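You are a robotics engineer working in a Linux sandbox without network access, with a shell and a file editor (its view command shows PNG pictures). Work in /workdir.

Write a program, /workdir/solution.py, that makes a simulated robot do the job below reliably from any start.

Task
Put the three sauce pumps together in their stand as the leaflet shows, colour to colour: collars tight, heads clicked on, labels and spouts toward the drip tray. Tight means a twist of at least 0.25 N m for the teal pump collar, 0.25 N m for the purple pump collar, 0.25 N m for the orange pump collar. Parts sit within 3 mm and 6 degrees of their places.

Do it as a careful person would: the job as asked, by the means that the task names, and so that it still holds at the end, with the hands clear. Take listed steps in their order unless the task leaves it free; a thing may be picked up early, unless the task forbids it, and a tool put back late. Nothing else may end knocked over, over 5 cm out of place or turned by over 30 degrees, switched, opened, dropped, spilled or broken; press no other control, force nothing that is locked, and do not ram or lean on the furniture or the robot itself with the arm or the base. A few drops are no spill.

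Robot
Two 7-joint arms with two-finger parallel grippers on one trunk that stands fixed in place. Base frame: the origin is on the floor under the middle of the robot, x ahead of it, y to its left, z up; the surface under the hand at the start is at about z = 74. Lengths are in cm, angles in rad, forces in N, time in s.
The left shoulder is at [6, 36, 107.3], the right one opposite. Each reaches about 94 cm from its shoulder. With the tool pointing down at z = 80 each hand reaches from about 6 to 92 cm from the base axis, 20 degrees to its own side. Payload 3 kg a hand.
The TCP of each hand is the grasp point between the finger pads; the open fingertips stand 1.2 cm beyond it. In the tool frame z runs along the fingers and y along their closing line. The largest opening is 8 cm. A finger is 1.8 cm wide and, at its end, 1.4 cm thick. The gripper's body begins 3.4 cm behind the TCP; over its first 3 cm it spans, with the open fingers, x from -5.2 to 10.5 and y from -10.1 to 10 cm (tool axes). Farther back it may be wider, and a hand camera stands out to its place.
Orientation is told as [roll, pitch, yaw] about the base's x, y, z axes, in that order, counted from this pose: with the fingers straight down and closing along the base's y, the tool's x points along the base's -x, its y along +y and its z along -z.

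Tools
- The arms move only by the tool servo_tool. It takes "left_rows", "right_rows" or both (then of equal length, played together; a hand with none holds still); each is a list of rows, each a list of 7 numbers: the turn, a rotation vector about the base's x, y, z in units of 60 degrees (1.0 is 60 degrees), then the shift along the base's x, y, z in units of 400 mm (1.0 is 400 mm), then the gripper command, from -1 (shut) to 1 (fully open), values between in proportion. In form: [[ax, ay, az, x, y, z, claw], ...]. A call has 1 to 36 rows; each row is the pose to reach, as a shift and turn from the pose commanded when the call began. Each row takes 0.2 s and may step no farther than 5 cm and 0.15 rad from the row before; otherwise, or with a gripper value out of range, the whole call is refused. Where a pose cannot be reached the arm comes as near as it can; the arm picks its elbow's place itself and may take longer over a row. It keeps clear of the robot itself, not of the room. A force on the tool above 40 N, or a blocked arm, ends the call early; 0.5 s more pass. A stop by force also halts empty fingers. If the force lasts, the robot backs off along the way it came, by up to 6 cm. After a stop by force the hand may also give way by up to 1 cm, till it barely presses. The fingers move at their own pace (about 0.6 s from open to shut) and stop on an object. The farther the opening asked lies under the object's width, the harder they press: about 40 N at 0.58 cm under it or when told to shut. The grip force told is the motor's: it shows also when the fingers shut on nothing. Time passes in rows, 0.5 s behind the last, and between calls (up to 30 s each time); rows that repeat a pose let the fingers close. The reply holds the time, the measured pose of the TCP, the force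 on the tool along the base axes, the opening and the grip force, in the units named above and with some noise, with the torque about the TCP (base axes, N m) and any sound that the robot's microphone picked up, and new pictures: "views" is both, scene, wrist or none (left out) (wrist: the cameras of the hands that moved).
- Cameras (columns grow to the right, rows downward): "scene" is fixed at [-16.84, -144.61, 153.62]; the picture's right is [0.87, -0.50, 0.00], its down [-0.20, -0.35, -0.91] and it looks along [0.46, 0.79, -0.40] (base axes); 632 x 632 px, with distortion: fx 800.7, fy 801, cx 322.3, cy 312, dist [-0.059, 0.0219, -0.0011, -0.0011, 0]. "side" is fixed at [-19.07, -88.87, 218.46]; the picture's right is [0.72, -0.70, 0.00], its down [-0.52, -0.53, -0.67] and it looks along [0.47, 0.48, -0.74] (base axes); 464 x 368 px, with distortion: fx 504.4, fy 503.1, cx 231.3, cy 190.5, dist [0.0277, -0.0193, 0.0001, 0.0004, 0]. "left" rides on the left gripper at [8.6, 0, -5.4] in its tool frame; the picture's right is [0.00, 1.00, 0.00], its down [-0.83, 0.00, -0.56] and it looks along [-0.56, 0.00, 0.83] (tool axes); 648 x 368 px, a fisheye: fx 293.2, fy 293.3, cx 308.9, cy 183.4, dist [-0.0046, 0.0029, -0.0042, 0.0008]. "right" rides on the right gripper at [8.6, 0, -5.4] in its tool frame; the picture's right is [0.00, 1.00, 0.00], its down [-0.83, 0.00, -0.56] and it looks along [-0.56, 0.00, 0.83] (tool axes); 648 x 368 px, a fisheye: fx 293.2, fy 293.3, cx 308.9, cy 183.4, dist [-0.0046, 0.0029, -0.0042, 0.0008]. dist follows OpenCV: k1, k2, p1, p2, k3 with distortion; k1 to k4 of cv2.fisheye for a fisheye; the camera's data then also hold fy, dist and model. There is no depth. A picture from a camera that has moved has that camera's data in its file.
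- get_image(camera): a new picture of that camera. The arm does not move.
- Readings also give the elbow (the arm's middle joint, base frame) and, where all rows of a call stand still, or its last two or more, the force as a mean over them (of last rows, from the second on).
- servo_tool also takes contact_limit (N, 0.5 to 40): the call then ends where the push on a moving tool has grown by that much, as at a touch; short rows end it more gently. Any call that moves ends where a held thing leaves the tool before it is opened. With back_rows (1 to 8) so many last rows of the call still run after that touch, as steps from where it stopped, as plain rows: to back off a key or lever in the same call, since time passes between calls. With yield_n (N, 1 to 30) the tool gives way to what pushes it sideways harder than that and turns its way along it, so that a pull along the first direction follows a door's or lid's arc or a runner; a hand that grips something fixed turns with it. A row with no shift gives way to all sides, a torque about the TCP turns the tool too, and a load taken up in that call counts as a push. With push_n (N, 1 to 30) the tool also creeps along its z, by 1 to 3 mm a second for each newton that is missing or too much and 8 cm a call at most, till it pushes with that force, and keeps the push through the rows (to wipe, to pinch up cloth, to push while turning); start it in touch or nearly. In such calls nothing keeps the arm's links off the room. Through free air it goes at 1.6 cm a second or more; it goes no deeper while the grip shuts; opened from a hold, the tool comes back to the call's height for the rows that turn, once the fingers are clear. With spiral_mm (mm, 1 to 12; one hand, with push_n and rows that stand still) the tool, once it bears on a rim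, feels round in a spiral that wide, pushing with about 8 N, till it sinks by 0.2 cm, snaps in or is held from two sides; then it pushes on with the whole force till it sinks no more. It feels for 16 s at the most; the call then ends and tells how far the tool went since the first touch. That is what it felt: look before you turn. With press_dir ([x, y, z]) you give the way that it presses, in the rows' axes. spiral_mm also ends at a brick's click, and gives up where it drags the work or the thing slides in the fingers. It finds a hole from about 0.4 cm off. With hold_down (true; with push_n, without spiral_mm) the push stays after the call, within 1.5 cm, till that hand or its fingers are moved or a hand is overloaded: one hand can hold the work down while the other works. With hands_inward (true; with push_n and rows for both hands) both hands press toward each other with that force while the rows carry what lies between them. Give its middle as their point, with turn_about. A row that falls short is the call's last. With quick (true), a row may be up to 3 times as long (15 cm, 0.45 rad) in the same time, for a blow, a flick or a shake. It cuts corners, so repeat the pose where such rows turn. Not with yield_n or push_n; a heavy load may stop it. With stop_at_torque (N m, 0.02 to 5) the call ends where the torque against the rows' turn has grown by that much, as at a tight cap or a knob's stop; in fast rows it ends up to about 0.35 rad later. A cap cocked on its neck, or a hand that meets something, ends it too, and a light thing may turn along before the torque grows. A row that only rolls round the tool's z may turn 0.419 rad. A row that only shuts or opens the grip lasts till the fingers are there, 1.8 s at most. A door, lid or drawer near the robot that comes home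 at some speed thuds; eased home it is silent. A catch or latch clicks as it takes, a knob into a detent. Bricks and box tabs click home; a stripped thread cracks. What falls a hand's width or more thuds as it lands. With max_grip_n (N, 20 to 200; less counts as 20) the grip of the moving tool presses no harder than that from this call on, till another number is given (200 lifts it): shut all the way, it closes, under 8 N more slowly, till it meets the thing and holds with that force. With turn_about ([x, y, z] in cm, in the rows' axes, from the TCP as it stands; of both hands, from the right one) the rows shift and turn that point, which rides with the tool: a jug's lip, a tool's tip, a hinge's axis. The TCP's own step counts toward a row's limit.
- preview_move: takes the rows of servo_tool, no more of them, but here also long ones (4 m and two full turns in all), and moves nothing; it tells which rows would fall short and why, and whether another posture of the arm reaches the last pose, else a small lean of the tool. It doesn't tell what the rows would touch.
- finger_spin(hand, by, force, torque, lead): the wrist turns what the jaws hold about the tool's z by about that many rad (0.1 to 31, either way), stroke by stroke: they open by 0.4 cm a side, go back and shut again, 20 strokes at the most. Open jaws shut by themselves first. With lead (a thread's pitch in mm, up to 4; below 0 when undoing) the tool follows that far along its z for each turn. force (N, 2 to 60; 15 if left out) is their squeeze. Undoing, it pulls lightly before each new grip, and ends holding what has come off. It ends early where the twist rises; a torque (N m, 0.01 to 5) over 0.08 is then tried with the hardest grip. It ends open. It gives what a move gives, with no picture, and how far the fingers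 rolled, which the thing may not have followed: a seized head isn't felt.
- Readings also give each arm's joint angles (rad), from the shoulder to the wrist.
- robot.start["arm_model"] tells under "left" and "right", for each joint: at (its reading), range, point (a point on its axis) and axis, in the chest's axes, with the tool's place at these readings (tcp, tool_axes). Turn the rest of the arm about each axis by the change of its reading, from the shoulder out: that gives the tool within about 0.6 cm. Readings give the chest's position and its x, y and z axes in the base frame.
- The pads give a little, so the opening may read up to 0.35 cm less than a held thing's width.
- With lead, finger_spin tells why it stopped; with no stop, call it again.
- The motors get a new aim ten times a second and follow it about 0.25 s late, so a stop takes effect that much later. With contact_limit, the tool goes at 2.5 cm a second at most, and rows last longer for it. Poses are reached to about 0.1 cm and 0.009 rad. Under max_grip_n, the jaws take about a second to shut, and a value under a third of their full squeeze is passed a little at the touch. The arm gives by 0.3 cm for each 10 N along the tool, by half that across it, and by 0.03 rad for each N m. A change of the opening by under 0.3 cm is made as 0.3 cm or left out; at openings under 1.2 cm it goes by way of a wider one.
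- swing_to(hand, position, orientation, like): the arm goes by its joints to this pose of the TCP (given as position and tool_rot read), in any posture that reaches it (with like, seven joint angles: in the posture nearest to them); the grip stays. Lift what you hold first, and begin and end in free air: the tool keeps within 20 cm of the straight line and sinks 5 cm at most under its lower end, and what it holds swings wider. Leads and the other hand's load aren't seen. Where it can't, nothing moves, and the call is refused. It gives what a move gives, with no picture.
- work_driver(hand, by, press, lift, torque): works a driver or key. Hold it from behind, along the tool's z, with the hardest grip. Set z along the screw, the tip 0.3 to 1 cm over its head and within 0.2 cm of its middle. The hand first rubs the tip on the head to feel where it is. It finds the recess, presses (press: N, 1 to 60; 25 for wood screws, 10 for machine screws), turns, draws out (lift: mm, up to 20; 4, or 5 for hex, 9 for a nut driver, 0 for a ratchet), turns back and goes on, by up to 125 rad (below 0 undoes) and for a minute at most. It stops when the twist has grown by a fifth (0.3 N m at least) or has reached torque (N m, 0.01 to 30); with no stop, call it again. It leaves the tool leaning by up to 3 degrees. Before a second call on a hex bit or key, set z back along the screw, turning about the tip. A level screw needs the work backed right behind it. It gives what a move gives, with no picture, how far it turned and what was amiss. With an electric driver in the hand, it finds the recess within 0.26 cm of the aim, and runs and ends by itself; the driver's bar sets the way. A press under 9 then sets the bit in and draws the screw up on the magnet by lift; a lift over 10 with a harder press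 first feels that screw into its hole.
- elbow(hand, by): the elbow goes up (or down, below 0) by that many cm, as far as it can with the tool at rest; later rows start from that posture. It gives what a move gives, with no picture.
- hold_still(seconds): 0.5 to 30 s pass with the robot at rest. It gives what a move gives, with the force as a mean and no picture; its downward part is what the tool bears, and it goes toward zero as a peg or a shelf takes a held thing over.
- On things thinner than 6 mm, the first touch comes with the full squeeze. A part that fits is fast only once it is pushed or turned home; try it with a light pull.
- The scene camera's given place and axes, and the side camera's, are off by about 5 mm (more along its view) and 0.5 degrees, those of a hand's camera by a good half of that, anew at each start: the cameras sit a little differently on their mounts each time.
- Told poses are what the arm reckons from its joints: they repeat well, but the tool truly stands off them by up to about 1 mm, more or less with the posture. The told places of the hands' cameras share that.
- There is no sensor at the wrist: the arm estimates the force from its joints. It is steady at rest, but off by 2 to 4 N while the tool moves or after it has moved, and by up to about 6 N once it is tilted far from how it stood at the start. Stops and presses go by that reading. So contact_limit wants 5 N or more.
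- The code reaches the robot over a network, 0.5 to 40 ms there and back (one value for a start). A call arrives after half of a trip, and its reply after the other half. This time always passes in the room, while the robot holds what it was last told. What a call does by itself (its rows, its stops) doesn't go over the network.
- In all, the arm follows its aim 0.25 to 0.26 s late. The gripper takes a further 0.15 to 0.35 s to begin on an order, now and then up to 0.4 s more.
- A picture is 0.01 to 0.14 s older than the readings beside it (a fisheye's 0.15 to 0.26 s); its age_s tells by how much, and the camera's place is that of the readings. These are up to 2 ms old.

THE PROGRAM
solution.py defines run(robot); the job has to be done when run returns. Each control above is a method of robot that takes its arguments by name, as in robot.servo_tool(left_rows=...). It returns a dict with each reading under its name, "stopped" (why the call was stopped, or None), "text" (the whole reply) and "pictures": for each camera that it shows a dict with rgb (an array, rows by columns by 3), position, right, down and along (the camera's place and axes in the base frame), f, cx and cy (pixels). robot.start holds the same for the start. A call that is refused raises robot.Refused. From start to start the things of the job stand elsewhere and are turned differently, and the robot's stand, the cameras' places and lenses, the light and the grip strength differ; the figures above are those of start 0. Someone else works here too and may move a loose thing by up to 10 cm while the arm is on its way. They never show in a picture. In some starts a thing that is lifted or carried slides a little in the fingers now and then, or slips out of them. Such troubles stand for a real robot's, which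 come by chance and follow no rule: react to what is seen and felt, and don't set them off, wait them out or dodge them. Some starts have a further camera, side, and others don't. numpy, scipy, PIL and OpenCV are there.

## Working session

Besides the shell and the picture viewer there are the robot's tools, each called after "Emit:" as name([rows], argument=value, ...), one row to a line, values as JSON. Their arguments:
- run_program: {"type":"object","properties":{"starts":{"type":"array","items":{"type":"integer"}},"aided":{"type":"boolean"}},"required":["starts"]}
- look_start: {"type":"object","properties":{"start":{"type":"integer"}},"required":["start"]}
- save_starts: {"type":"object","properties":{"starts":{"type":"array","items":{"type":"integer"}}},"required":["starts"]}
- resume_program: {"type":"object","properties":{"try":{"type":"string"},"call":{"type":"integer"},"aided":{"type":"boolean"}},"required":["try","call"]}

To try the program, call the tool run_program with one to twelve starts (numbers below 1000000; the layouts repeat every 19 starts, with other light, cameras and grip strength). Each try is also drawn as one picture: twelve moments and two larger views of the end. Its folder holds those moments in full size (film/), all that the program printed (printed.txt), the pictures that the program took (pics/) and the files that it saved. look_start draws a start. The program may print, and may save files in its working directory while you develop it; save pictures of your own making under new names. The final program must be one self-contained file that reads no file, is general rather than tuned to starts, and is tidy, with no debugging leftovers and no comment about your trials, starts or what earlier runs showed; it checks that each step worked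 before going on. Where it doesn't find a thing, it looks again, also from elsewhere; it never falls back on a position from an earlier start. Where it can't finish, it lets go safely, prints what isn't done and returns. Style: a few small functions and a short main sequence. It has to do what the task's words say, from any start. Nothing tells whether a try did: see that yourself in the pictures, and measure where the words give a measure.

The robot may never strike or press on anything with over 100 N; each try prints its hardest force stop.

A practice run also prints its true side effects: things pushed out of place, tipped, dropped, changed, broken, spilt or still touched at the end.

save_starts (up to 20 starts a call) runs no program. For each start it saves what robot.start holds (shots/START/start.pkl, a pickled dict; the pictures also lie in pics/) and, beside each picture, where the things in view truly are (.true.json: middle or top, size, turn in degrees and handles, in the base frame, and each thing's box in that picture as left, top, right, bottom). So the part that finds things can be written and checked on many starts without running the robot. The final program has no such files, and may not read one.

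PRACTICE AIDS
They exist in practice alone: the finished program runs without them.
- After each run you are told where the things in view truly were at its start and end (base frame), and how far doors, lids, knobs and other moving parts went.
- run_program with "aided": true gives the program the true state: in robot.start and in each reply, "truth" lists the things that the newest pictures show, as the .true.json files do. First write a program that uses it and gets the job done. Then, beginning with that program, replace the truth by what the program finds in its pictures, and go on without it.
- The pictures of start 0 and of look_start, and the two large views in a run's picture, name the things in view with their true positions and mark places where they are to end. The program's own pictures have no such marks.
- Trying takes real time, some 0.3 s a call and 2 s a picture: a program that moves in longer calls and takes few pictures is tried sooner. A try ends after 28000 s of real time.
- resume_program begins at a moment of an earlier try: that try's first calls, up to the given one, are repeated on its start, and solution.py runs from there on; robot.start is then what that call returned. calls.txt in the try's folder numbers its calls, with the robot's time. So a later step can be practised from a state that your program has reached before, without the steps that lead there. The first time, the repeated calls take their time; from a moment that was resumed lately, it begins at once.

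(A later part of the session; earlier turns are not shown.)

Emit:
run_program(starts=[38,43,56], aided=true)

```text
start 38: the program crashed; ended at 134 s after 67 calls; force stops 0; side effects: none; picture: runs/015_start38/film.png
truly, at the start (base frame, cm): teal tasting bottle middle [81.6, 28.6, 80.6], turned 94.0 degrees; teal pump tube middle [77.8, -46.8, 82.8], turned 90.0 degrees; purple tasting bottle middle [79.7, 10.5, 80.6], turned 163.0 degrees; purple pump tube middle [77.8, -31.2, 82.8], turned 90.0 degrees; orange tasting bottle middle [67.3, 24.1, 80.6], turned 100.0 degrees; orange pump tube middle [77.8, -39.0, 82.8], turned 90.0 degrees; steel drip tray middle [56.4, 25.3, 76.0], turned 111.0 degrees; teal pump collar middle [69.8, -39.0, 76.2], turned 90.0 degrees; teal pump head middle [58.9, -31.2, 76.5], turned -90.0 degrees; purple pump collar middle [67.7, -47.4, 76.2], turned 146.0 degrees; purple pump head middle [56.8, -37.5, 76.5], turned -132.0 degrees; orange pump collar middle [70.7, -32.5, 76.2], turned 126.0 degrees; orange pump head middle [59.0, -46.8, 76.5], turned -90.0 degrees; grey bottle board middle [68.1, 20.5, 74.6], turned -89.0 degrees; grey parts board middle [67.3, -39.0, 79.6], turned -90.0 degrees; pump stand middle [67.0, -9.0, 75.5], turned -90.0 degrees
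truly, at the end (base frame, cm): teal tasting bottle middle [81.6, 28.6, 80.6], turned 94.0 degrees; teal pump tube middle [77.8, -46.8, 82.8], turned 90.0 degrees; purple tasting bottle middle [79.7, 10.5, 80.6], turned 163.0 degrees; purple pump tube middle [77.8, -31.2, 82.8], turned 90.0 degrees; orange tasting bottle middle [67.3, 24.1, 80.6], turned 100.0 degrees; orange pump tube middle [77.8, -39.0, 82.8], turned 90.0 degrees; steel drip tray middle [56.4, 25.3, 76.0], turned 111.0 degrees; teal pump collar middle [69.8, -39.0, 76.2], turned 90.0 degrees; teal pump head middle [58.9, -31.2, 76.5], turned -90.0 degrees; purple pump collar middle [67.7, -47.4, 76.2], turned 146.0 degrees; purple pump head middle [56.8, -37.5, 76.5], turned -132.0 degrees; orange pump collar middle [70.7, -32.5, 76.2], turned 126.0 degrees; orange pump head middle [59.0, -46.8, 76.5], turned -90.0 degrees; grey bottle board middle [68.1, 20.5, 74.6], turned -89.0 degrees; pump stand middle [67.0, -9.0, 75.5], turned -90.0 degrees; grey parts board middle [67.3, -39.0, 79.6], turned -90.0 degrees
01] yaw -178.9 tilt 93.9
 109.4 c54 v28 scan bottle 0.31 [39.38 46.27 84.67] yaw -6.1 tilt 4.3
 123.6 c62 v32   near bottle 0.15 [32.42 54.1  84.3 ] yaw 10.3 tilt 7.4
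 123.6 c62 v32 scan tray 0.81 [56.23 25.39 76.  ] yaw 20.2 tilt 0.0 ERR [-0.17  0.09 -0.  ] yaw -0.8 truetilt 0
 123.6 c62 v32 seat tray left 3.2 (array([-0.,  0.,  0.]), np.float64(-69.83185333538344)) (array([-0.,  0.,  0.]), np.float64(-90.21965406583782))
 132.6 c64 v33    confirm 0.9 [-0.2   0.27  0.6   1.49  7.46  0.22]
 132.6 c64 v33    refit 0.78 [56.25 25.38 76.  ] yaw 20.1 tilt 0.0 ERR [-0.15  0.08 -0.  ] yaw -0.9 truetilt 0
 134.1 c66 v34    confirm 0.77 [-0.32  1.26  0.53 -0.51  8.51  0.06]
 134.1 c66 v34 TROUBLE the tray is not where it was
Traceback (most recent call last):
  File "solution.py", line 1036, in deliver
    return seat(scene, part, way)
  File "solution.py", line 1006, in seat
    take(scene, arm, part, way.grasp)
    ~~~~^^^^^^^^^^^^^^^^^^^^^^^^^^^^^
  File "solution.py", line 903, in take
    confirm(part, arm.look())
    ~~~~~~~^^^^^^^^^^^^^^^^^^
  File "solution.py", line 891, in confirm
    raise Trouble(f'the {part} is not where it was')
<run_path>.Trouble: the tray is not where it was

During handling of the above exception, another exception occurred:

Traceback (most recent call last):
  File "solution.py", line 1067, in run
    deliver(scene, scene.every('tray')[0])
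    ~~~~~~~^^^^^^^^^^^^^^^^^^^^^^^^^^^^^^^
  File "solution.py", line 1041, in deliver
    recover(arm)
    ~~~~~~~^^^^^
  File "solution.py", line 1022, in recover
    arm.grip(max(arm.opening, arm.width + 1.2, 2.4))
    ~~~~~~~~^^^^^^^^^^^^^^^^^^^^^^^^^^^^^^^^^^^^^^^^
  File "solution.py", line 658, in grip
    self.servo([self.pose], max_grip_n=force)
    ~~~~~~~~~~^^^^^^^^^^^^^^^^^^^^^^^^^^^^^^^
  File "solution.py", line 616, in servo
    return self.read(self.robot.servo_tool(**{self.name + '_rows': rows}, views='none', **options))
                     ~~~~~~~~~~~~~~~~~~~~~^^^^^^^^^^^^^^^^^^^^^^^^^^^^^^^^^^^^^^^^^^^^^^^^^^^^^^^^
Refused: 1.2999999999999998 is not a number from -1 to 1

start 43: the program crashed; ended at 871 s after 304 calls; force stops 0; side effects: none; picture: runs/015_start43/film.png
truly, at the start (base frame, cm): teal tasting bottle middle [79.2, 29.3, 80.6], turned 157.0 degrees; teal pump tube middle [77.8, -41.8, 82.8], turned 90.0 degrees; purple tasting bottle middle [65.8, 18.8, 80.6], turned -163.0 degrees; purple pump tube middle [77.8, -26.2, 82.8], turned 90.0 degrees; orange tasting bottle middle [76.0, 17.2, 80.6], turned 174.0 degrees; orange pump tube middle [77.8, -34.0, 82.8], turned 90.0 degrees; steel drip tray middle [58.2, 30.5, 76.0], turned 88.0 degrees; teal pump collar middle [69.8, -34.0, 76.2], turned 90.0 degrees; teal pump head middle [58.9, -26.2, 76.5], turned -90.0 degrees; purple pump collar middle [68.0, -43.7, 76.2], turned 176.0 degrees; purple pump head middle [59.5, -34.0, 76.5], turned 116.0 degrees; orange pump collar middle [66.6, -22.1, 76.2], turned -166.0 degrees; orange pump head middle [70.3, -27.8, 76.5], turned 87.0 degrees; grey bottle board middle [67.3, 26.0, 74.6], turned -90.0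 degrees; grey parts board middle [67.3, -34.0, 79.6], turned -90.0 degrees; pump stand middle [67.0, -4.0, 75.5], turned -90.0 degrees
truly, at the end (base frame, cm): teal tasting bottle middle [70.1, 4.5, 80.4], turned -89.0 degrees; teal pump tube middle [70.0, 4.5, 83.4], turned 126.0 degrees; purple tasting bottle middle [70.1, -4.0, 80.4], turned -89.0 degrees; purple pump tube middle [70.1, -4.0, 83.4], turned 111.0 degrees; orange tasting bottle middle [70.1, -12.4, 80.4], turned -90.0 degrees; orange pump tube middle [70.0, -12.5, 83.4], turned 114.0 degrees; steel drip tray middle [63.4, -4.1, 75.8], turned 90.0 degrees; teal pump collar middle [70.1, 4.5, 85.4], turned -66.0 degrees; teal pump head middle [58.9, -26.2, 76.5], turned -90.0 degrees; purple pump collar middle [70.1, -4.0, 85.4], turned 50.0 degrees; purple pump head middle [59.5, -34.0, 76.5], turned 116.0 degrees; orange pump collar middle [70.1, -12.4, 85.4], turned 8.0 degrees; orange pump head middle [67.7, -12.4, 90.3], turned -90.0 degrees; pump stand middle [67.0, -4.0, 75.5], turned -90.0 degrees; pump leaflet middle [94.8, -8.4, 87.3], turned -90.0 degrees; grey parts board middle [67.3, -34.0, 79.6], turned -90.0 degrees
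6.88 -3.85 75.5 ] yaw 0.6 tilt 0.0 ERR [-0.12  0.15 -0.  ] yaw 0.6 truetilt 0
 859.2 c295 v100    under 0.81 [ 70.04 -12.34  85.39] yaw 0.6 tilt 0.0 ERR [-0.06  0.16 -0.01] yaw 0.0 truetilt 0
      [297 t=863 right p=[ 70.11 -12.36  91.5 ] w=2.48 F=[ 0.3  0.  -1.3]] ["stopped in row 7 (right hand): the force on the tool changed by as much as was asked; the commanded pose now lies on the row's line, as far along as the tool got"]
 862.7 c297 v100    lower -0.37 [ 0.3  0.  -1.3] stopped in row 7 (right hand): the force on the tool changed by as much as was asked; the commanded pose now lies on the row's line, as far along as the tool got
 864.8 c298 v100    click 0.28885994784810975 [-3.9  0.3 13.6] None
 869.0 c301 v100 TROUBLE right arm: the arm fell short
Traceback (most recent call last):
  File "solution.py", line 1036, in deliver
    return seat(scene, part, way)
  File "solution.py", line 1012, in seat
    let_go(arm)
    ~~~~~~^^^^^
  File "solution.py", line 951, in let_go
    arm.move(arm.lifted(shift(z=5) @ arm.pose), step=2.5)
    ~~~~~~~~^^^^^^^^^^^^^^^^^^^^^^^^^^^^^^^^^^^^^^^^^^^^^
  File "solution.py", line 640, in move
    raise Trouble(f'{self.name} arm: {stopped}')
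<run_path>.Trouble: right arm: the arm fell short

During handling of the above exception, another exception occurred:

Traceback (most recent call last):
  File "solution.py", line 1075, in run
    deliver(scene, part)
    ~~~~~~~^^^^^^^^^^^^^
  File "solution.py", line 1041, in deliver
    recover(arm)
    ~~~~~~~^^^^^
  File "solution.py", line 1022, in recover
    arm.grip(max(arm.opening, arm.width + 1.2, 2.4))
    ~~~~~~~~^^^^^^^^^^^^^^^^^^^^^^^^^^^^^^^^^^^^^^^^
  File "solution.py", line 658, in grip
    self.servo([self.pose], max_grip_n=force)
    ~~~~~~~~~~^^^^^^^^^^^^^^^^^^^^^^^^^^^^^^^
  File "solution.py", line 616, in servo
    return self.read(self.robot.servo_tool(**{self.name + '_rows': rows}, views='none', **options))
                     ~~~~~~~~~~~~~~~~~~~~~^^^^^^^^^^^^^^^^^^^^^^^^^^^^^^^^^^^^^^^^^^^^^^^^^^^^^^^^
Refused: 1.2475 is not a number from -1 to 1

start 56: the program crashed; ended at 156 s after 76 calls; force stops 0; side effects: none; picture: runs/015_start56/film.png
truly, at the start (base frame, cm): teal tasting bottle middle [79.4, 33.3, 80.6], turned 146.0 degrees; teal pump tube middle [77.8, -31.8, 82.8], turned 90.0 degrees; purple tasting bottle middle [65.1, 26.2, 80.6], turned -117.0 degrees; purple pump tube middle [77.8, -16.2, 82.8], turned 90.0 degrees; orange tasting bottle middle [79.3, 42.6, 80.6], turned 177.0 degrees; orange pump tube middle [77.8, -24.0, 82.8], turned 90.0 degrees; steel drip tray middle [57.5, 38.5, 76.0], turned 86.0 degrees; teal pump collar middle [69.8, -24.0, 76.2], turned 90.0 degrees; teal pump head middle [58.9, -16.2, 76.5], turned -90.0 degrees; purple pump collar middle [69.8, -31.8, 76.2], turned 90.0 degrees; purple pump head middle [58.9, -24.0, 76.5], turned -90.0 degrees; orange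 pump collar middle [68.5, -14.6, 76.2], turned 162.0 degrees; orange pump head middle [58.9, -31.8, 76.5], turned -90.0 degrees; grey bottle board middle [68.0, 34.8, 74.6], turned -91.0 degrees; grey parts board middle [67.3, -24.0, 79.6], turned -90.0 degrees; pump stand middle [67.0, 6.0, 75.5], turned -90.0 degrees
truly, at the end (base frame, cm): teal tasting bottle middle [79.4, 33.3, 80.6], turned 146.0 degrees; teal pump tube middle [77.8, -31.8, 82.8], turned 90.0 degrees; purple tasting bottle middle [65.1, 26.2, 80.6], turned -117.0 degrees; purple pump tube middle [77.8, -16.2, 82.8], turned 90.0 degrees; orange tasting bottle middle [79.3, 42.6, 80.6], turned 177.0 degrees; orange pump tube middle [77.8, -24.0, 82.8], turned 90.0 degrees; steel drip tray middle [57.5, 38.5, 76.0], turned 86.0 degrees; teal pump collar middle [69.8, -24.0, 76.2], turned 90.0 degrees; teal pump head middle [58.9, -16.2, 76.5], turned -90.0 degrees; purple pump collar middle [69.8, -31.8, 76.2], turned 90.0 degrees; purple pump head middle [58.9, -24.0, 76.5], turned -90.0 degrees; orange pump collar middle [68.5, -14.6, 76.2], turned 162.0 degrees; orange pump head middle [58.9, -31.8, 76.5], turned -90.0 degrees; grey bottle board middle [68.0, 34.8, 74.6], turned -91.0 degrees; pump stand middle [67.0, 6.0, 75.5], turned -90.0 degrees; checked tea towel middle [96.2, 45.7, 75.9], its own corners [[96.2, 32.8, 74.2], [100.9, 41.3, 74.1], [87.5, 56.7, 75.0], [94.2, 49.4, 77.7]], 21% lying open
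e 0.28 [30.66 66.18 80.6 ] yaw -9.4 tilt 180.0
 130.1 c63 v32 scan tray 0.55 [57.16 33.8  76.  ] yaw 176.3 tilt 0.0 ERR [-0.34 -4.7   0.  ] yaw 0.3 truetilt 0
 149.0 c71 v36   near tray 0.72 [57.48 38.64 76.01] yaw 176.2 tilt 0.0 ERR [-0.02  0.14  0.01] yaw 0.2 truetilt 0
 149.0 c71 v36 seat tray left 3.3 (array([-0.,  0.,  0.]), np.float64(-93.7564447664371)) (array([-0., -0.,  0.]), np.float64(-89.85755307457973))
 154.9 c73 v37    confirm 0.81 [ 0.21 -0.4   0.44 -0.59 -6.45  0.09]
 154.9 c73 v37    refit 0.72 [57.47 38.64 76.01] yaw 176.3 tilt 0.0 ERR [-0.03  0.14  0.01] yaw 0.3 truetilt 0
 156.4 c75 v38    confirm 0.73 [  0.34  -1.09   0.69  -0.74 -10.16  -0.02]
 156.4 c75 v38 TROUBLE the tray is not where it was
Traceback (most recent call last):
  File "solution.py", line 1036, in deliver
    return seat(scene, part, way)
  File "solution.py", line 1006, in seat
    take(scene, arm, part, way.grasp)
    ~~~~^^^^^^^^^^^^^^^^^^^^^^^^^^^^^
  File "solution.py", line 903, in take
    confirm(part, arm.look())
    ~~~~~~~^^^^^^^^^^^^^^^^^^
  File "solution.py", line 891, in confirm
    raise Trouble(f'the {part} is not where it was')
<run_path>.Trouble: the tray is not where it was

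During handling of the above exception, another exception occurred:

Traceback (most recent call last):
  File "solution.py", line 1067, in run
    deliver(scene, scene.every('tray')[0])
    ~~~~~~~^^^^^^^^^^^^^^^^^^^^^^^^^^^^^^^
  File "solution.py", line 1041, in deliver
    recover(arm)
    ~~~~~~~^^^^^
  File "solution.py", line 1022, in recover
    arm.grip(max(arm.opening, arm.width + 1.2, 2.4))
    ~~~~~~~~^^^^^^^^^^^^^^^^^^^^^^^^^^^^^^^^^^^^^^^^
  File "solution.py", line 658, in grip
    self.servo([self.pose], max_grip_n=force)
    ~~~~~~~~~~^^^^^^^^^^^^^^^^^^^^^^^^^^^^^^^
  File "solution.py", line 616, in servo
    return self.read(self.robot.servo_tool(**{self.name + '_rows': rows}, views='none', **options))
                     ~~~~~~~~~~~~~~~~~~~~~^^^^^^^^^^^^^^^^^^^^^^^^^^^^^^^^^^^^^^^^^^^^^^^^^^^^^^^^
Refused: 1.2999999999999998 is not a number from -1 to 1
```

```bash
cd /workdir; grep -v '^      \[' runs/015_start43/printed.txt | sed 's/np.float64//g; s/array//g; s/stopped in row [0-9]* (.* hand): the force.*/CONTACT/' | cut -c1-235 | head -175
```

```text
   0.0 c0 v2 stand 0.75 [66.92 -3.97 75.5 ] yaw -0.2 tilt 0.0 ERR [-0.08  0.03  0.  ] yaw -0.2 truetilt 0
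  18.6 c9 v6 calibrated right [67.03 -3.86 75.5 ] yaw 0.2 tilt 0.0 ERR [0.03 0.14 0.  ] yaw 0.2 truetilt 0 [-0.    0.14  0.08 -0.24  0.03  0.04] 0.9411637531710842
  35.6 c19 v11 scan orange collar 0.94 [ 66.64 -21.85  76.2 ] yaw -78.3 tilt 0.0 ERR [0.04 0.25 0.  ] yaw 0.0 truetilt 0
  35.6 c19 v11 scan purple collar 0.95 [ 68.14 -43.57  76.2 ] yaw 39.7 tilt 0.0 ERR [0.14 0.13 0.  ] yaw 0.0 truetilt 0
  35.6 c19 v11 scan teal collar 0.91 [ 69.91 -33.84  76.2 ] yaw 3.8 tilt 0.0 ERR [0.11 0.16 0.  ] yaw 0.0 truetilt 0
  35.6 c19 v11 scan orange head 0.83 [ 70.35 -27.67  76.5 ] yaw 176.7 tilt 0.0 ERR [ 0.05  0.13 -0.  ] yaw -0.3 truetilt 0
  35.6 c19 v11 scan purple head 0.95 [ 59.63 -33.94  76.5 ] yaw -153.4 tilt 0.0 ERR [ 0.13  0.06 -0.  ] yaw 0.6 truetilt 0
  35.6 c19 v11 scan teal head 0.96 [ 59.  -26.1  76.5] yaw 0.4 tilt 0.0 ERR [ 0.1  0.1 -0. ] yaw 0.4 truetilt 0
  35.6 c19 v11 scan orange tube 0.58 [ 77.86 -33.83  82.8 ] yaw -25.4 tilt 0.0 ERR [0.06 0.17 0.  ] yaw 0.0 truetilt 0
  35.6 c19 v11 scan purple tube 0.81 [ 77.87 -26.    82.8 ] yaw -154.1 tilt 0.0 ERR [0.07 0.2  0.  ] yaw 0.0 truetilt 0
  35.6 c19 v11 scan teal tube 0.83 [ 77.92 -41.64  82.8 ] yaw 163.2 tilt 0.0 ERR [0.12 0.16 0.  ] yaw 0.0 truetilt 0
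  62.4 c28 v15 calibrated left [67.13 -4.   75.5 ] yaw -0.2 tilt 0.0 ERR [0.13 0.   0.  ] yaw -0.2 truetilt 0 [-0.14  0.01  0.23 -0.27  0.09  0.1 ] 0.9239386449907766
  79.6 c38 v20 scan bottle 0.79 [79.28 29.28 80.6 ] yaw -22.7 tilt 0.0
  79.6 c38 v20 scan bottle 0.39 [39.05 49.58 84.27] yaw 104.4 tilt 98.0
  96.3 c46 v24   near bottle 0.28 [34.54 58.29 86.83] yaw 34.0 tilt 105.4
  96.3 c46 v24 scan bottle 0.39 [39.05 49.58 84.27] yaw 104.4 tilt 98.0
 110.8 c54 v28   near bottle 0.24 [31.75 58.01 84.77] yaw 3.5 tilt 3.1
 110.8 c54 v28 scan tray 0.69 [58.36 30.6  76.  ] yaw 177.6 tilt 0.0 ERR [0.16 0.1  0.  ] yaw -0.4 truetilt 0
 110.8 c54 v28 seat tray left 3.3 (([0., 0., 0.]), (-92.37634703172228)) (([-0.,  0.,  0.]), (-90.23965412149948))
 121.0 c57 v29    confirm 0.87 [ 0.26 -0.1   0.45 -2.17 -7.05  0.25]
 121.0 c57 v29    refit 0.68 [58.31 30.6  76.  ] yaw 177.8 tilt 0.0 ERR [0.11 0.1  0.  ] yaw -0.2 truetilt 0
 122.4 c59 v30    confirm 0.71 [ 0.31 -0.65  0.49 -1.32 -8.39 -0.03]
 122.4 c59 v30    refit 0.68 [58.29 30.59 76.  ] yaw 177.9 tilt 0.0 ERR [ 0.09  0.09 -0.  ] yaw -0.1 truetilt 0
 125.4 c61 v30    lower 0.04 [-0.2  1.3 -1.4] None
 126.3 c62 v30    grip 0.26 [-0.3  1.6 -1.5]
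 131.2 c64 v31    in hand 0.63 [ 0.   -0.08 -0.15  0.65 -0.18  0.04] was [63.52 -4.   78.63] yaw 179.3 tilt 0.1 ERR [0.12 0.1  0.03] yaw 0.3 truetilt 0 now [63.43 -4.   78.75] yaw 179.3 tilt 0.8 ERR [0.03 0.1  0.15] yaw 0.3 truetilt 0
 131.2 c64 v31    stand 0.77 [67.08 -4.06 75.55] yaw -0.1 tilt 0.0 ERR [ 0.08 -0.06  0.05] yaw -0.1 truetilt 0
 135.1 c66 v31    lower 0.18 [ 1.2  1.5 -1.5] CONTACT
 138.5 c69 v32    seated 0.59 [ 0.02  0.02  0.02  0.29 -1.4  -0.22] [63.53 -4.07 75.82] yaw 179.7 tilt 1.4 ERR [0.03 0.03 0.02] yaw -0.3 truetilt 0
 138.5 c69 v32 label teal 0.75
 138.5 c69 v32 seat teal bottle left 2.3 (([-0., -0.,  0.]), (-112.70536899799079)) (([-0., -0.,  0.]), (-0.1064478093304615))
 145.8 c71 v33    confirm 0.82 [-0.04  0.06  0.07  0.25 -0.16 -1.49]
 145.8 c71 v33    refit 0.81 [79.3  29.28 80.6 ] yaw -113.7 tilt 0.0 ERR [ 0.1  -0.02  0.  ] yaw -0.7 truetilt 0
 147.2 c73 v34    confirm 0.72 [-0.03  0.09  0.01  0.92 -0.19  0.1 ]
 147.2 c73 v34    refit 0.79 [79.3 29.3 80.6] yaw -113.7 tilt 0.0 ERR [0.1 0.  0. ] yaw -0.7 truetilt 0
 151.6 c75 v34    lower -0.02 [-0.3  1.4 -1.2] None
 153.2 c76 v34    grip 5.19 [-0.3  1.5 -1.3]
 159.3 c78 v35    in hand 0.8 [-0.2   0.01  0.11  0.03 -0.89  0.1 ] was [70.25  4.41 83.63] yaw -0.1 tilt 0.3 ERR [ 0.05 -0.09  0.03] yaw -0.1 truetilt 0 now [70.49  4.42 83.52] yaw -0.2 tilt 0.9 ERR [ 0.29 -0.08 -0.08] yaw -0.2 trueti
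 159.3 c78 v35    stand 0.81 [67.2  -3.96 75.49] yaw 0.2 tilt 0.0 ERR [ 0.2   0.04 -0.01] yaw 0.2 truetilt 0
 162.2 c80 v35    lower 1.57 [ 1.3  1.7 -3.2] CONTACT
 181.6 c82 v35    lower -0.13 [ 0.9  1.1 -0.1] CONTACT
 184.6 c85 v36    seated 0.7 [ 0.1  -0.03  0.07 -0.29 -1.7  -1.02] [70.22  4.55 80.46] yaw -0.8 tilt 1.7 ERR [ 0.12 -0.05  0.06] yaw -0.8 truetilt 0
 206.8 c96 v41 scan bottle 0.78 [65.74 19.   80.74] yaw -71.2 tilt 1.5
 234.4 c107 v45 label purple 0.81
 234.4 c107 v45 seat purple bottle left 3.0 (([-0., -0.,  0.]), (-73.59274258694549)) (([ 0., -0.,  0.]), (0.1763853572729488))
 240.9 c109 v46    confirm 0.84 [ 0.18 -0.03  0.01 -0.21 -1.22  0.22]
 240.9 c109 v46    refit 0.74 [65.93 18.82 80.72] yaw -73.5 tilt 0.9 ERR [0.13 0.02 0.12] yaw -0.5 truetilt 0
 242.3 c111 v47    confirm 0.75 [ 0.08 -0.04 -0.05 -0.38 -0.11  0.5 ]
 242.3 c111 v47    refit 0.73 [65.94 18.81 80.74] yaw -73.3 tilt 0.8 ERR [0.14 0.01 0.14] yaw -0.3 truetilt 0
 246.7 c113 v47    lower 0.01 [-0.5  0.6 -1.2] None
 248.4 c114 v47    grip 5.19 [-0.2  1.4 -1.9]
 253.4 c116 v48    in hand 0.84 [-0.2   0.01  0.15 -0.34 -0.24 -0.3 ] was [70.35 -3.9  83.6 ] yaw 0.0 tilt 0.5 ERR [ 0.05 -0.1   0.1 ] yaw 0.0 truetilt 1 now [70.57 -3.88 83.44] yaw 0.3 tilt 0.8 ERR [ 0.27 -0.08 -0.06] yaw 0.3 truetilt
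 253.4 c116 v48    stand 0.78 [67.12 -4.   75.5 ] yaw 0.3 tilt 0.0 ERR [0.12 0.   0.  ] yaw 0.3 truetilt 0
 256.4 c118 v48    lower 1.68 [ 1.8  0.9 -2.9] CONTACT
 275.9 c120 v48    lower 0.0 [ 3.3 -0.2 -0.4] CONTACT
 279.3 c123 v49    seated 0.72 [ 0.16 -0.03  0.06  0.02 -1.59  0.38] [70.24 -4.01 80.46] yaw 0.6 tilt 1.6 ERR [ 0.14 -0.01  0.06] yaw -0.4 truetilt 0
 301.9 c134 v54 scan bottle 0.76 [75.92 17.45 80.6 ] yaw 84.6 tilt 0.0
 326.2 c144 v58 label orange 0.7
 326.2 c144 v58 seat orange bottle left 5.0 (([-0.16,  0.02,  0.  ]), (-97.88707422215225)) (([ 0.  , -0.17,  0.  ]), (0.26441449689338015))
 331.1 c146 v59    confirm 0.63 [ 0.27 -0.07 -0.07 -1.25 -1.36  1.4 ]
 331.1 c146 v59    refit 0.64 [76.07 17.19 80.77] yaw -97.9 tilt 0.3 ERR [ 0.07 -0.01  0.17] yaw -1.9 truetilt 0
 332.6 c148 v60    confirm 0.73 [ 0.24  0.06 -0.03  0.12 -2.16  1.64]
 332.6 c148 v60    refit 0.64 [76.09 17.18 80.6 ] yaw -97.1 tilt 0.0 ERR [ 0.09 -0.02  0.  ] yaw -1.1 truetilt 0
 336.9 c150 v60    lower -0.04 [ 1.   1.6 -0.3] None
 338.6 c151 v60    grip 5.2 [1.  2.3 0. ]
 344.5 c153 v61    in hand 0.85 [-0.06 -0.02 -0.06 -0.52 -1.84 -0.52] was [ 70.26 -12.52  83.63] yaw -0.0 tilt 0.3 ERR [ 0.06 -0.02  0.03] yaw -1.0 truetilt 0 now [ 70.39 -12.52  83.71] yaw 0.6 tilt 1.6 ERR [ 0.19 -0.02  0.11] yaw -0.4
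 344.5 c153 v61    stand 0.63 [67.16 -3.97 75.51] yaw 0.0 tilt 0.0 ERR [0.16 0.03 0.01] yaw 0.0 truetilt 0
 347.4 c155 v61    lower 1.67 [ 2.7 -0.6 -4. ] CONTACT
 366.8 c157 v61    lower 0.06 [0.4 1.1 0. ] CONTACT
 369.8 c160 v62    seated 0.66 [ 0.19  0.    0.06  0.1  -2.27 -0.37] [ 70.24 -12.48  80.45] yaw -0.3 tilt 2.3 ERR [ 0.14 -0.08  0.05] yaw -0.3 truetilt 0
 369.8 c160 v62 seat orange tube right 3.5 (([-0.,  0.,  0.]), (19.622327414056734)) (([ 0., -0.,  0.]), (45.04347500912111))
 381.2 c163 v63    confirm 0.47 [ 0.06  0.05 -0.07 -0.07  0.09  0.65]
 381.2 c163 v63    refit 0.56 [ 77.88 -33.83  82.8 ] yaw -18.1 tilt 0.0 ERR [0.08 0.17 0.  ] yaw 0.0 truetilt 0
 382.6 c165 v64    confirm 0.48 [ 0.01 -0.02 -0.09 -0.54  0.22  1.14]
 382.6 c165 v64    refit 0.53 [ 77.85 -33.85  82.8 ] yaw -18.4 tilt 0.0 ERR [ 0.05  0.15 -0.  ] yaw 0.0 truetilt 0
 386.8 c167 v64    lower -0.02 [-0.6  0.9  0.3] None
 388.3 c168 v64    grip 1.29 [ 0.4  2.2 -0.3]
 392.2 c170 v65    in hand 0.58 [-0.02  0.05  0.   -0.07 -0.35 -0.  ] was [ 70.31 -12.47  93.4 ] yaw -0.1 tilt 0.0 ERR [ 0.01  0.13 -0.  ] yaw 0.0 truetilt 0 now [ 70.3  -12.39  93.4 ] yaw -0.1 tilt 0.4 ERR [ 0.    0.21 -0.  ] yaw 0.0 
 392.2 c170 v65    stand 0.81 [66.97 -3.9  75.5 ] yaw 0.2 tilt 0.0 ERR [-0.03  0.1  -0.  ] yaw 0.2 truetilt 0
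 401.0 c172 v65    lower 0.01 [-0.2  0.   0.7] CONTACT
 403.6 c175 v66    seated 0.55 [ 0.06 -0.03 -0.02 -0.5  -0.13  0.59] [ 70.16 -12.44  83.38] yaw 0.8 tilt 0.5 ERR [ 0.06  0.06 -0.02] yaw 0.0 truetilt 0
 403.6 c175 v66 seat purple tube right 3.7 (([-0.,  0.,  0.]), (25.88070381842263)) (([ 0., -0.,  0.]), (45.2050039374861))
 407.4 c177 v67    confirm 0.72 [ 0.04  0.02 -0.03  0.19 -0.23  0.86]
 407.4 c177 v67    refit 0.82 [ 77.85 -26.02  82.8 ] yaw -154.2 tilt 0.0 ERR [0.05 0.18 0.  ] yaw 0.0 truetilt 0
 408.8 c179 v68    confirm 0.76 [-0.02  0.   -0.03  0.06  0.23 -1.66]
 408.8 c179 v68    refit 0.82 [ 77.85 -26.02  82.8 ] yaw -156.4 tilt 0.0 ERR [0.05 0.18 0.  ] yaw 0.0 truetilt 0
 412.9 c181 v68    lower -0.01 [0.3 0.6 0.5] None
 415.0 c182 v68    grip 1.28 [0.  0.7 0. ]
 419.1 c184 v69    in hand 0.6 [ 0.01  0.04  0.04 -0.06 -0.47  0.  ] was [70.09 -3.91 93.4 ] yaw -135.1 tilt 0.3 ERR [0.09 0.19 0.  ] yaw 0.0 truetilt 0 now [70.07 -3.86 93.36] yaw -135.1 tilt 0.6 ERR [ 0.07  0.24 -0.04] yaw 0.0 trueti
 419.1 c184 v69    stand 0.77 [66.97 -3.91 75.5 ] yaw 0.2 tilt 0.0 ERR [-0.03  0.09 -0.  ] yaw 0.2 truetilt 0
 427.7 c186 v69    lower -0.04 [ 0.1  0.1 -0.6] CONTACT
 430.4 c189 v70    seated 0.71 [-0.   -0.07 -0.03 -0.09 -0.22 -0.78] [70.01 -3.85 83.37] yaw -135.6 tilt 0.2 ERR [ 0.01  0.15 -0.03] yaw 0.0 truetilt 0
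 430.4 c189 v70 seat teal tube right 4.0 (([ 0.04, -0.17,  0.  ]), (13.171289265310847)) (([ 0.12, -0.12,  0.  ]), (45.18253102597437))
 435.8 c191 v71    confirm 0.73 [ 0.06  0.04 -0.01  0.02 -0.01 -0.44]
 435.8 c191 v71    refit 0.81 [ 77.9  -41.64  82.8 ] yaw 158.3 tilt 0.0 ERR [0.1  0.16 0.  ] yaw 0.0 truetilt 0
 437.2 c193 v72    confirm 0.75 [ 0.02 -0.01 -0.01 -0.3   0.05 -0.07]
 437.2 c193 v72    refit 0.81 [ 77.89 -41.64  82.8 ] yaw 156.3 tilt 0.0 ERR [0.09 0.16 0.  ] yaw 0.0 truetilt 0
 441.4 c195 v72    lower 0.05 [ 0.2  1.3 -0.5] None
 443.4 c196 v72    grip 1.28 [ 0.6  1.  -0.3]
 449.0 c198 v73    in hand 0.63 [-0.05  0.02  0.   -0.01 -1.12 -0.  ] was [70.05  4.63 93.43] yaw -164.7 tilt 0.3 ERR [0.05 0.13 0.03] yaw 0.0 truetilt 0 now [70.13  4.73 93.44] yaw -164.7 tilt 1.4 ERR [0.13 0.23 0.04] yaw 0.0 truetilt
 449.0 c198 v73    stand 0.69 [66.99 -3.93 75.5 ] yaw 0.2 tilt 0.0 ERR [-0.01  0.07 -0.  ] yaw 0.2 truetilt 0
 457.4 c200 v73    lower 0.03 [0.  0.4 0.6] CONTACT
 460.1 c203 v74    seated 0.72 [ 0.    0.04 -0.02  0.29 -0.18 -0.78] [70.07  4.52 83.38] yaw -165.6 tilt 0.3 ERR [-0.03  0.12 -0.02] yaw 0.0 truetilt 0
 460.1 c203 v74 seat orange collar right 2.8 (([0., 0., 0.]), (41.664059618341554)) (([ 0., -0.,  0.]), (45.16691524971982))
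 464.0 c205 v75    confirm 0.89 [ 0.04 -0.08 -0.01 -0.04  0.19 -1.29]
 464.0 c205 v75    refit 0.95 [ 66.6  -21.88  76.2 ] yaw -79.9 tilt 0.0 ERR [0.   0.22 0.  ] yaw 0.0 truetilt 0
 465.4 c207 v76    confirm 0.48 [ 0.02 -0.03 -0.06  0.06 -0.37 -0.68]
 465.4 c207 v76    refit 0.81 [ 66.58 -21.91  76.2 ] yaw -81.2 tilt 0.0 ERR [-0.02  0.19 -0.  ] yaw 0.0 truetilt 0
 468.3 c209 v76    lower -0.02 [0.5 0.8 0.4] None
 469.5 c210 v76    grip 3.86 [-0.1  0.3  0.6]
 472.8 c212 v77    in hand 0.55 [-0.04  0.06 -0.04 -0.34 -0.02 -0.05] was [ 70.16 -12.44  92.01] yaw -75.0 tilt 0.2 ERR [ 0.06  0.06 -0.09] yaw 0.0 truetilt 2 now [ 70.13 -12.36  92.05] yaw -74.9 tilt 0.4 ERR [ 0.03  0.14 -0.05] yaw 0.
 472.8 c212 v77    stand 0.74 [66.95 -3.89 75.49] yaw 0.3 tilt 0.0 ERR [-0.05  0.11 -0.01] yaw 0.3 truetilt 0
 472.8 c212 v77    under 0.6 [ 70.16 -12.37  83.4 ] yaw 0.3 tilt 0.0 ERR [ 0.06  0.13 -0.  ] yaw 0.0 truetilt 0
 478.5 c214 v77    lower 0.5 [0.2 0.2 0.6] CONTACT
 496.9 c216 v77    lower -0.18 [1.2 1.3 0.1] CONTACT
 570.8 c217 v77    spin the twist at the wrist rose to the torque asked for [ 70.04 -12.34  86.89]
 573.3 c220 v78    seated 0.79 [-0.04 -0.01 -0.06  0.07  0.19 -1.03] [ 70.07 -12.35  85.34] yaw -75.7 tilt 0.2 ERR [-0.03  0.15 -0.06] yaw 0.0 truetilt 0
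 573.3 c220 v78 seat purple collar right 2.5 (([-0., -0.,  0.]), (9.674762371011106)) (([ 0., -0.,  0.]), (45.28734443332226))
 577.2 c222 v79    confirm 0.89 [-0.13  0.14  0.12  0.2  -0.22  0.16]
 577.2 c222 v79    refit 0.94 [ 68.09 -43.55  76.2 ] yaw 44.8 tilt 0.0 ERR [ 0.09  0.15 -0.  ] yaw 0.0 truetilt 0
 578.6 c224 v80    confirm 0.0 [ 0.  0.  0. -0. -0.  0.]
 578.6 c224 v80 TROUBLE the purple collar is not where it was
 601.9 c238 v85 scan purple collar 0.78 [ 72.47 -39.33  76.2 ] yaw -14.9 tilt 0.0 ERR [0.07 0.17 0.  ] yaw 0.0 truetilt 0
 601.9 c238 v85 stage purple collar right 3.8 (([-0.09, -0.34,  0.  ]), (-14.851619524566395)) [47.95 -3.99 74.  ]
 612.3 c241 v86    confirm 0.9 [-0.06 -0.03  0.03 -0.32 -0.05  0.61]
 612.3 c241 v86    refit 0.84 [ 72.45 -39.34  76.2 ] yaw -21.3 tilt 0.0 ERR [ 0.05  0.16 -0.  ] yaw 0.0 truetilt 0
 613.7 c243 v87    confirm 0.86 [ 0.05  0.01 -0.06  0.39  0.17  3.  ]
 613.7 c243 v87    refit 0.85 [ 72.45 -39.34  76.2 ] yaw -18.8 tilt 0.0 ERR [ 0.05  0.16 -0.  ] yaw 0.0 truetilt 0
 616.6 c245 v87    lower 0.04 [-0.4  1.3  0.3] None
 618.3 c246 v87    grip 3.93 [-0.2  1.2  1. ]
 624.2 c248 v88    in hand 0.81 [-0.14  0.04 -0.06 -0.03 -0.88 -0.02] was [47.83 -3.99 76.99] yaw 60.2 tilt 0.4 ERR [-0.07  0.01 -0.11] yaw 0.0 truetilt 0 now [47.85 -3.85 77.1 ] yaw 60.2 tilt 1.2 ERR [-0.05  0.15 -0.  ] yaw 0.0 trueti
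 627.4 c250 v88    lower 0.04 [-0.6  0.5  0.7] CONTACT
 631.0 c253 v89    confirm 0.87 [-0.02 -0.09 -0.01  0.09 -0.11 -0.42]
 631.0 c253 v89    refit 0.93 [48.02 -4.   75.  ] yaw 61.3 tilt 0.0 ERR [0.02 0.1  0.  ] yaw 0.0 truetilt 0
 631.0 c253 v89 seat purple collar right 2.7 (([ 0., -0.,  0.]), (61.31321800274495)) (([ 0., -0.,  0.]), (45.28734443332226))
 633.9 c255 v90    confirm 0.89 [-0.09  0.08  0.06  0.33 -0.01  0.33]
 633.9 c255 v90    refit 0.93 [47.97 -4.01 75.  ] yaw 57.5 tilt 0.0 ERR [-0.03  0.09  0.  ] yaw 0.0 truetilt 0
 635.3 c257 v91    confirm 0.92 [-0.06  0.03  0.02 -0.16  0.84 -0.75]
 635.3 c257 v91    refit 0.95 [47.94 -4.02 75.  ] yaw 56.0 tilt 0.0 ERR [-0.06  0.08 -0.  ] yaw 0.0 truetilt 0
 638.2 c259 v91    lower -0.01 [-1.2  0.4 -0.5] None
 639.9 c260 v91    grip 3.9 [-0.8  0.4 -0.1]
 643.8 c262 v92    in hand 0.8 [-0.04  0.03 -0.02 -0.16  0.59 -0.03] was [70.03 -3.86 92.02] yaw 45.3 tilt 0.3 ERR [-0.07  0.04  0.02] yaw 0.0 truetilt 0 now [70.02 -3.81 92.04] yaw 45.3 tilt 0.5 ERR [-0.08  0.09  0.04] yaw 0.0 truetil
 643.8 c262 v92    stand 0.69 [66.95 -3.9  75.49] yaw 0.2 tilt 0.0 ERR [-0.05  0.1  -0.01] yaw 0.2 truetilt 0
 643.8 c262 v92    under 0.71 [70.01 -3.87 83.4 ] yaw 0.2 tilt 0.0 ERR [ 0.01  0.13 -0.  ] yaw 0.0 truetilt 0
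 649.8 c264 v92    lower 0.03 [-0.9  0.5  0.7] CONTACT
 722.8 c265 v92    spin the twist at the wrist rose to the torque asked for [69.93 -3.77 86.8 ]
 725.5 c268 v93    seated 0.84 [ 0.01 -0.02 -0.03  0.05 -0.1   0.18] [70.07 -3.89 85.37] yaw 45.4 tilt 0.1 ERR [-0.03  0.11 -0.03] yaw 0.0 truetilt 0
 725.5 c268 v93 seat teal collar right 3.5 (([0., 0., 0.]), (3.7520330890379654)) (([ 0., -0.,  0.]), (45.22930899972383))
 729.2 c270 v94    confirm 0.89 [-0.18 -0.01  0.12  0.01  0.02 -0.05]
 729.2 c270 v94    refit 0.92 [ 69.85 -33.85  76.2 ] yaw 3.7 tilt 0.0 ERR [ 0.05  0.15 -0.  ] yaw 0.0 truetilt 0
 730.6 c272 v95    confirm 0.9 [-0.16  0.01  0.06  0.16  0.66 -0.94]
 730.6 c272 v95    refit 0.92 [ 69.79 -33.84  76.2 ] yaw 9.4 tilt 0.0 ERR [-0.01  0.16 -0.  ] yaw 0.0 truetilt 0
 733.6 c274 v95    lower 0.04 [-0.7  1.6  1. ] None
 735.2 c275 v95    grip 3.89 [-0.8  1.5  0.4]
 740.1 c277 v96    in hand 0.77 [-0.1   0.04 -0.04 -0.04  0.59 -0.02] was [70.    4.6  91.96] yaw 45.3 tilt 0.1 ERR [-0.1   0.   -0.04] yaw 0.0 truetilt 0 now [70.04  4.69 91.99] yaw 45.3 tilt 0.5 ERR [-0.06  0.09 -0.01] yaw 0.0 trueti
 740.1 c277 v96    stand 0.66 [66.98 -3.89 75.49] yaw 0.2 tilt 0.0 ERR [-0.02  0.11 -0.01] yaw 0.2 truetilt 0
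 740.1 c277 v96    under 0.7 [70.11  4.53 83.4 ] yaw 0.2 tilt 0.0 ERR [ 0.01  0.13 -0.  ] yaw 0.0 truetilt 0
 745.7 c279 v96    lower 0.49 [-0.8  1.1 -0.1] CONTACT
 764.0 c281 v96    lower -0.14 [ 1.8  2.  12.7] None
 838.1 c282 v96    spin the twist at the wrist rose to the torque asked for [69.83  4.57 87.  ]
 840.8 c285 v97    seated 0.81 [ 0.01  0.02 -0.02 -0.26 -0.15  0.82] [70.03  4.64 85.38] yaw 46.0 tilt 0.3 ERR [-0.07  0.14 -0.02] yaw 0.0 truetilt 0
 840.8 c285 v97 seat orange head right 2.6 (([0., 0., 0.]), (-18.307234826299727)) (([0., 0., 0.]), (165.21318863694137))
 845.6 c287 v98    confirm 0.82 [-0.01  0.04 -0.19 -0.12  0.08  0.39]
 845.6 c287 v98    refit 0.83 [ 70.3  -27.67  76.5 ] yaw 176.9 tilt 0.0 ERR [ 0.    0.13 -0.  ] yaw -0.1 truetilt 0
 847.1 c289 v99    confirm 0.73 [-0.18  0.06 -0.25 -0.    0.07 -0.15]
 847.1 c289 v99    refit 0.79 [ 70.29 -27.67  76.5 ] yaw 176.9 tilt 0.0 ERR [-0.01  0.13 -0.  ] yaw -0.1 truetilt 0
 850.3 c291 v99    lower -0.02 [-0.3  1.4  0. ] None
 851.4 c292 v99    grip 2.48 [-0.4  0.5  0.5]
 859.2 c295 v100    in hand 0.75 [-0.09 -0.02  0.15 -0.25 -2.01  0.67] was [ 67.7  -12.39  92.25] yaw 0.5 tilt 0.2 ERR [-0.    0.01 -0.15] yaw 1.5 truetilt 3 now [ 67.58 -12.31  92.19] yaw -0.2 tilt 2.2 ERR [-0.12  0.09 -0.21] yaw 0.8 
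 859.2 c295 v100    stand 0.67 [66.88 -3.85 75.5 ] yaw 0.6 tilt 0.0 ERR [-0.12  0.15 -0.  ] yaw 0.6 truetilt 0
 859.2 c295 v100    under 0.81 [ 70.04 -12.34  85.39] yaw 0.6 tilt 0.0 ERR [-0.06  0.16 -0.01] yaw 0.0 truetilt 0
 862.7 c297 v100    lower -0.37 [ 0.3  0.  -1.3] CONTACT
 864.8 c298 v100    click 0.28885994784810975 [-3.9  0.3 13.6] None
 869.0 c301 v100 TROUBLE right arm: the arm fell short
Traceback (most recent call last):
```

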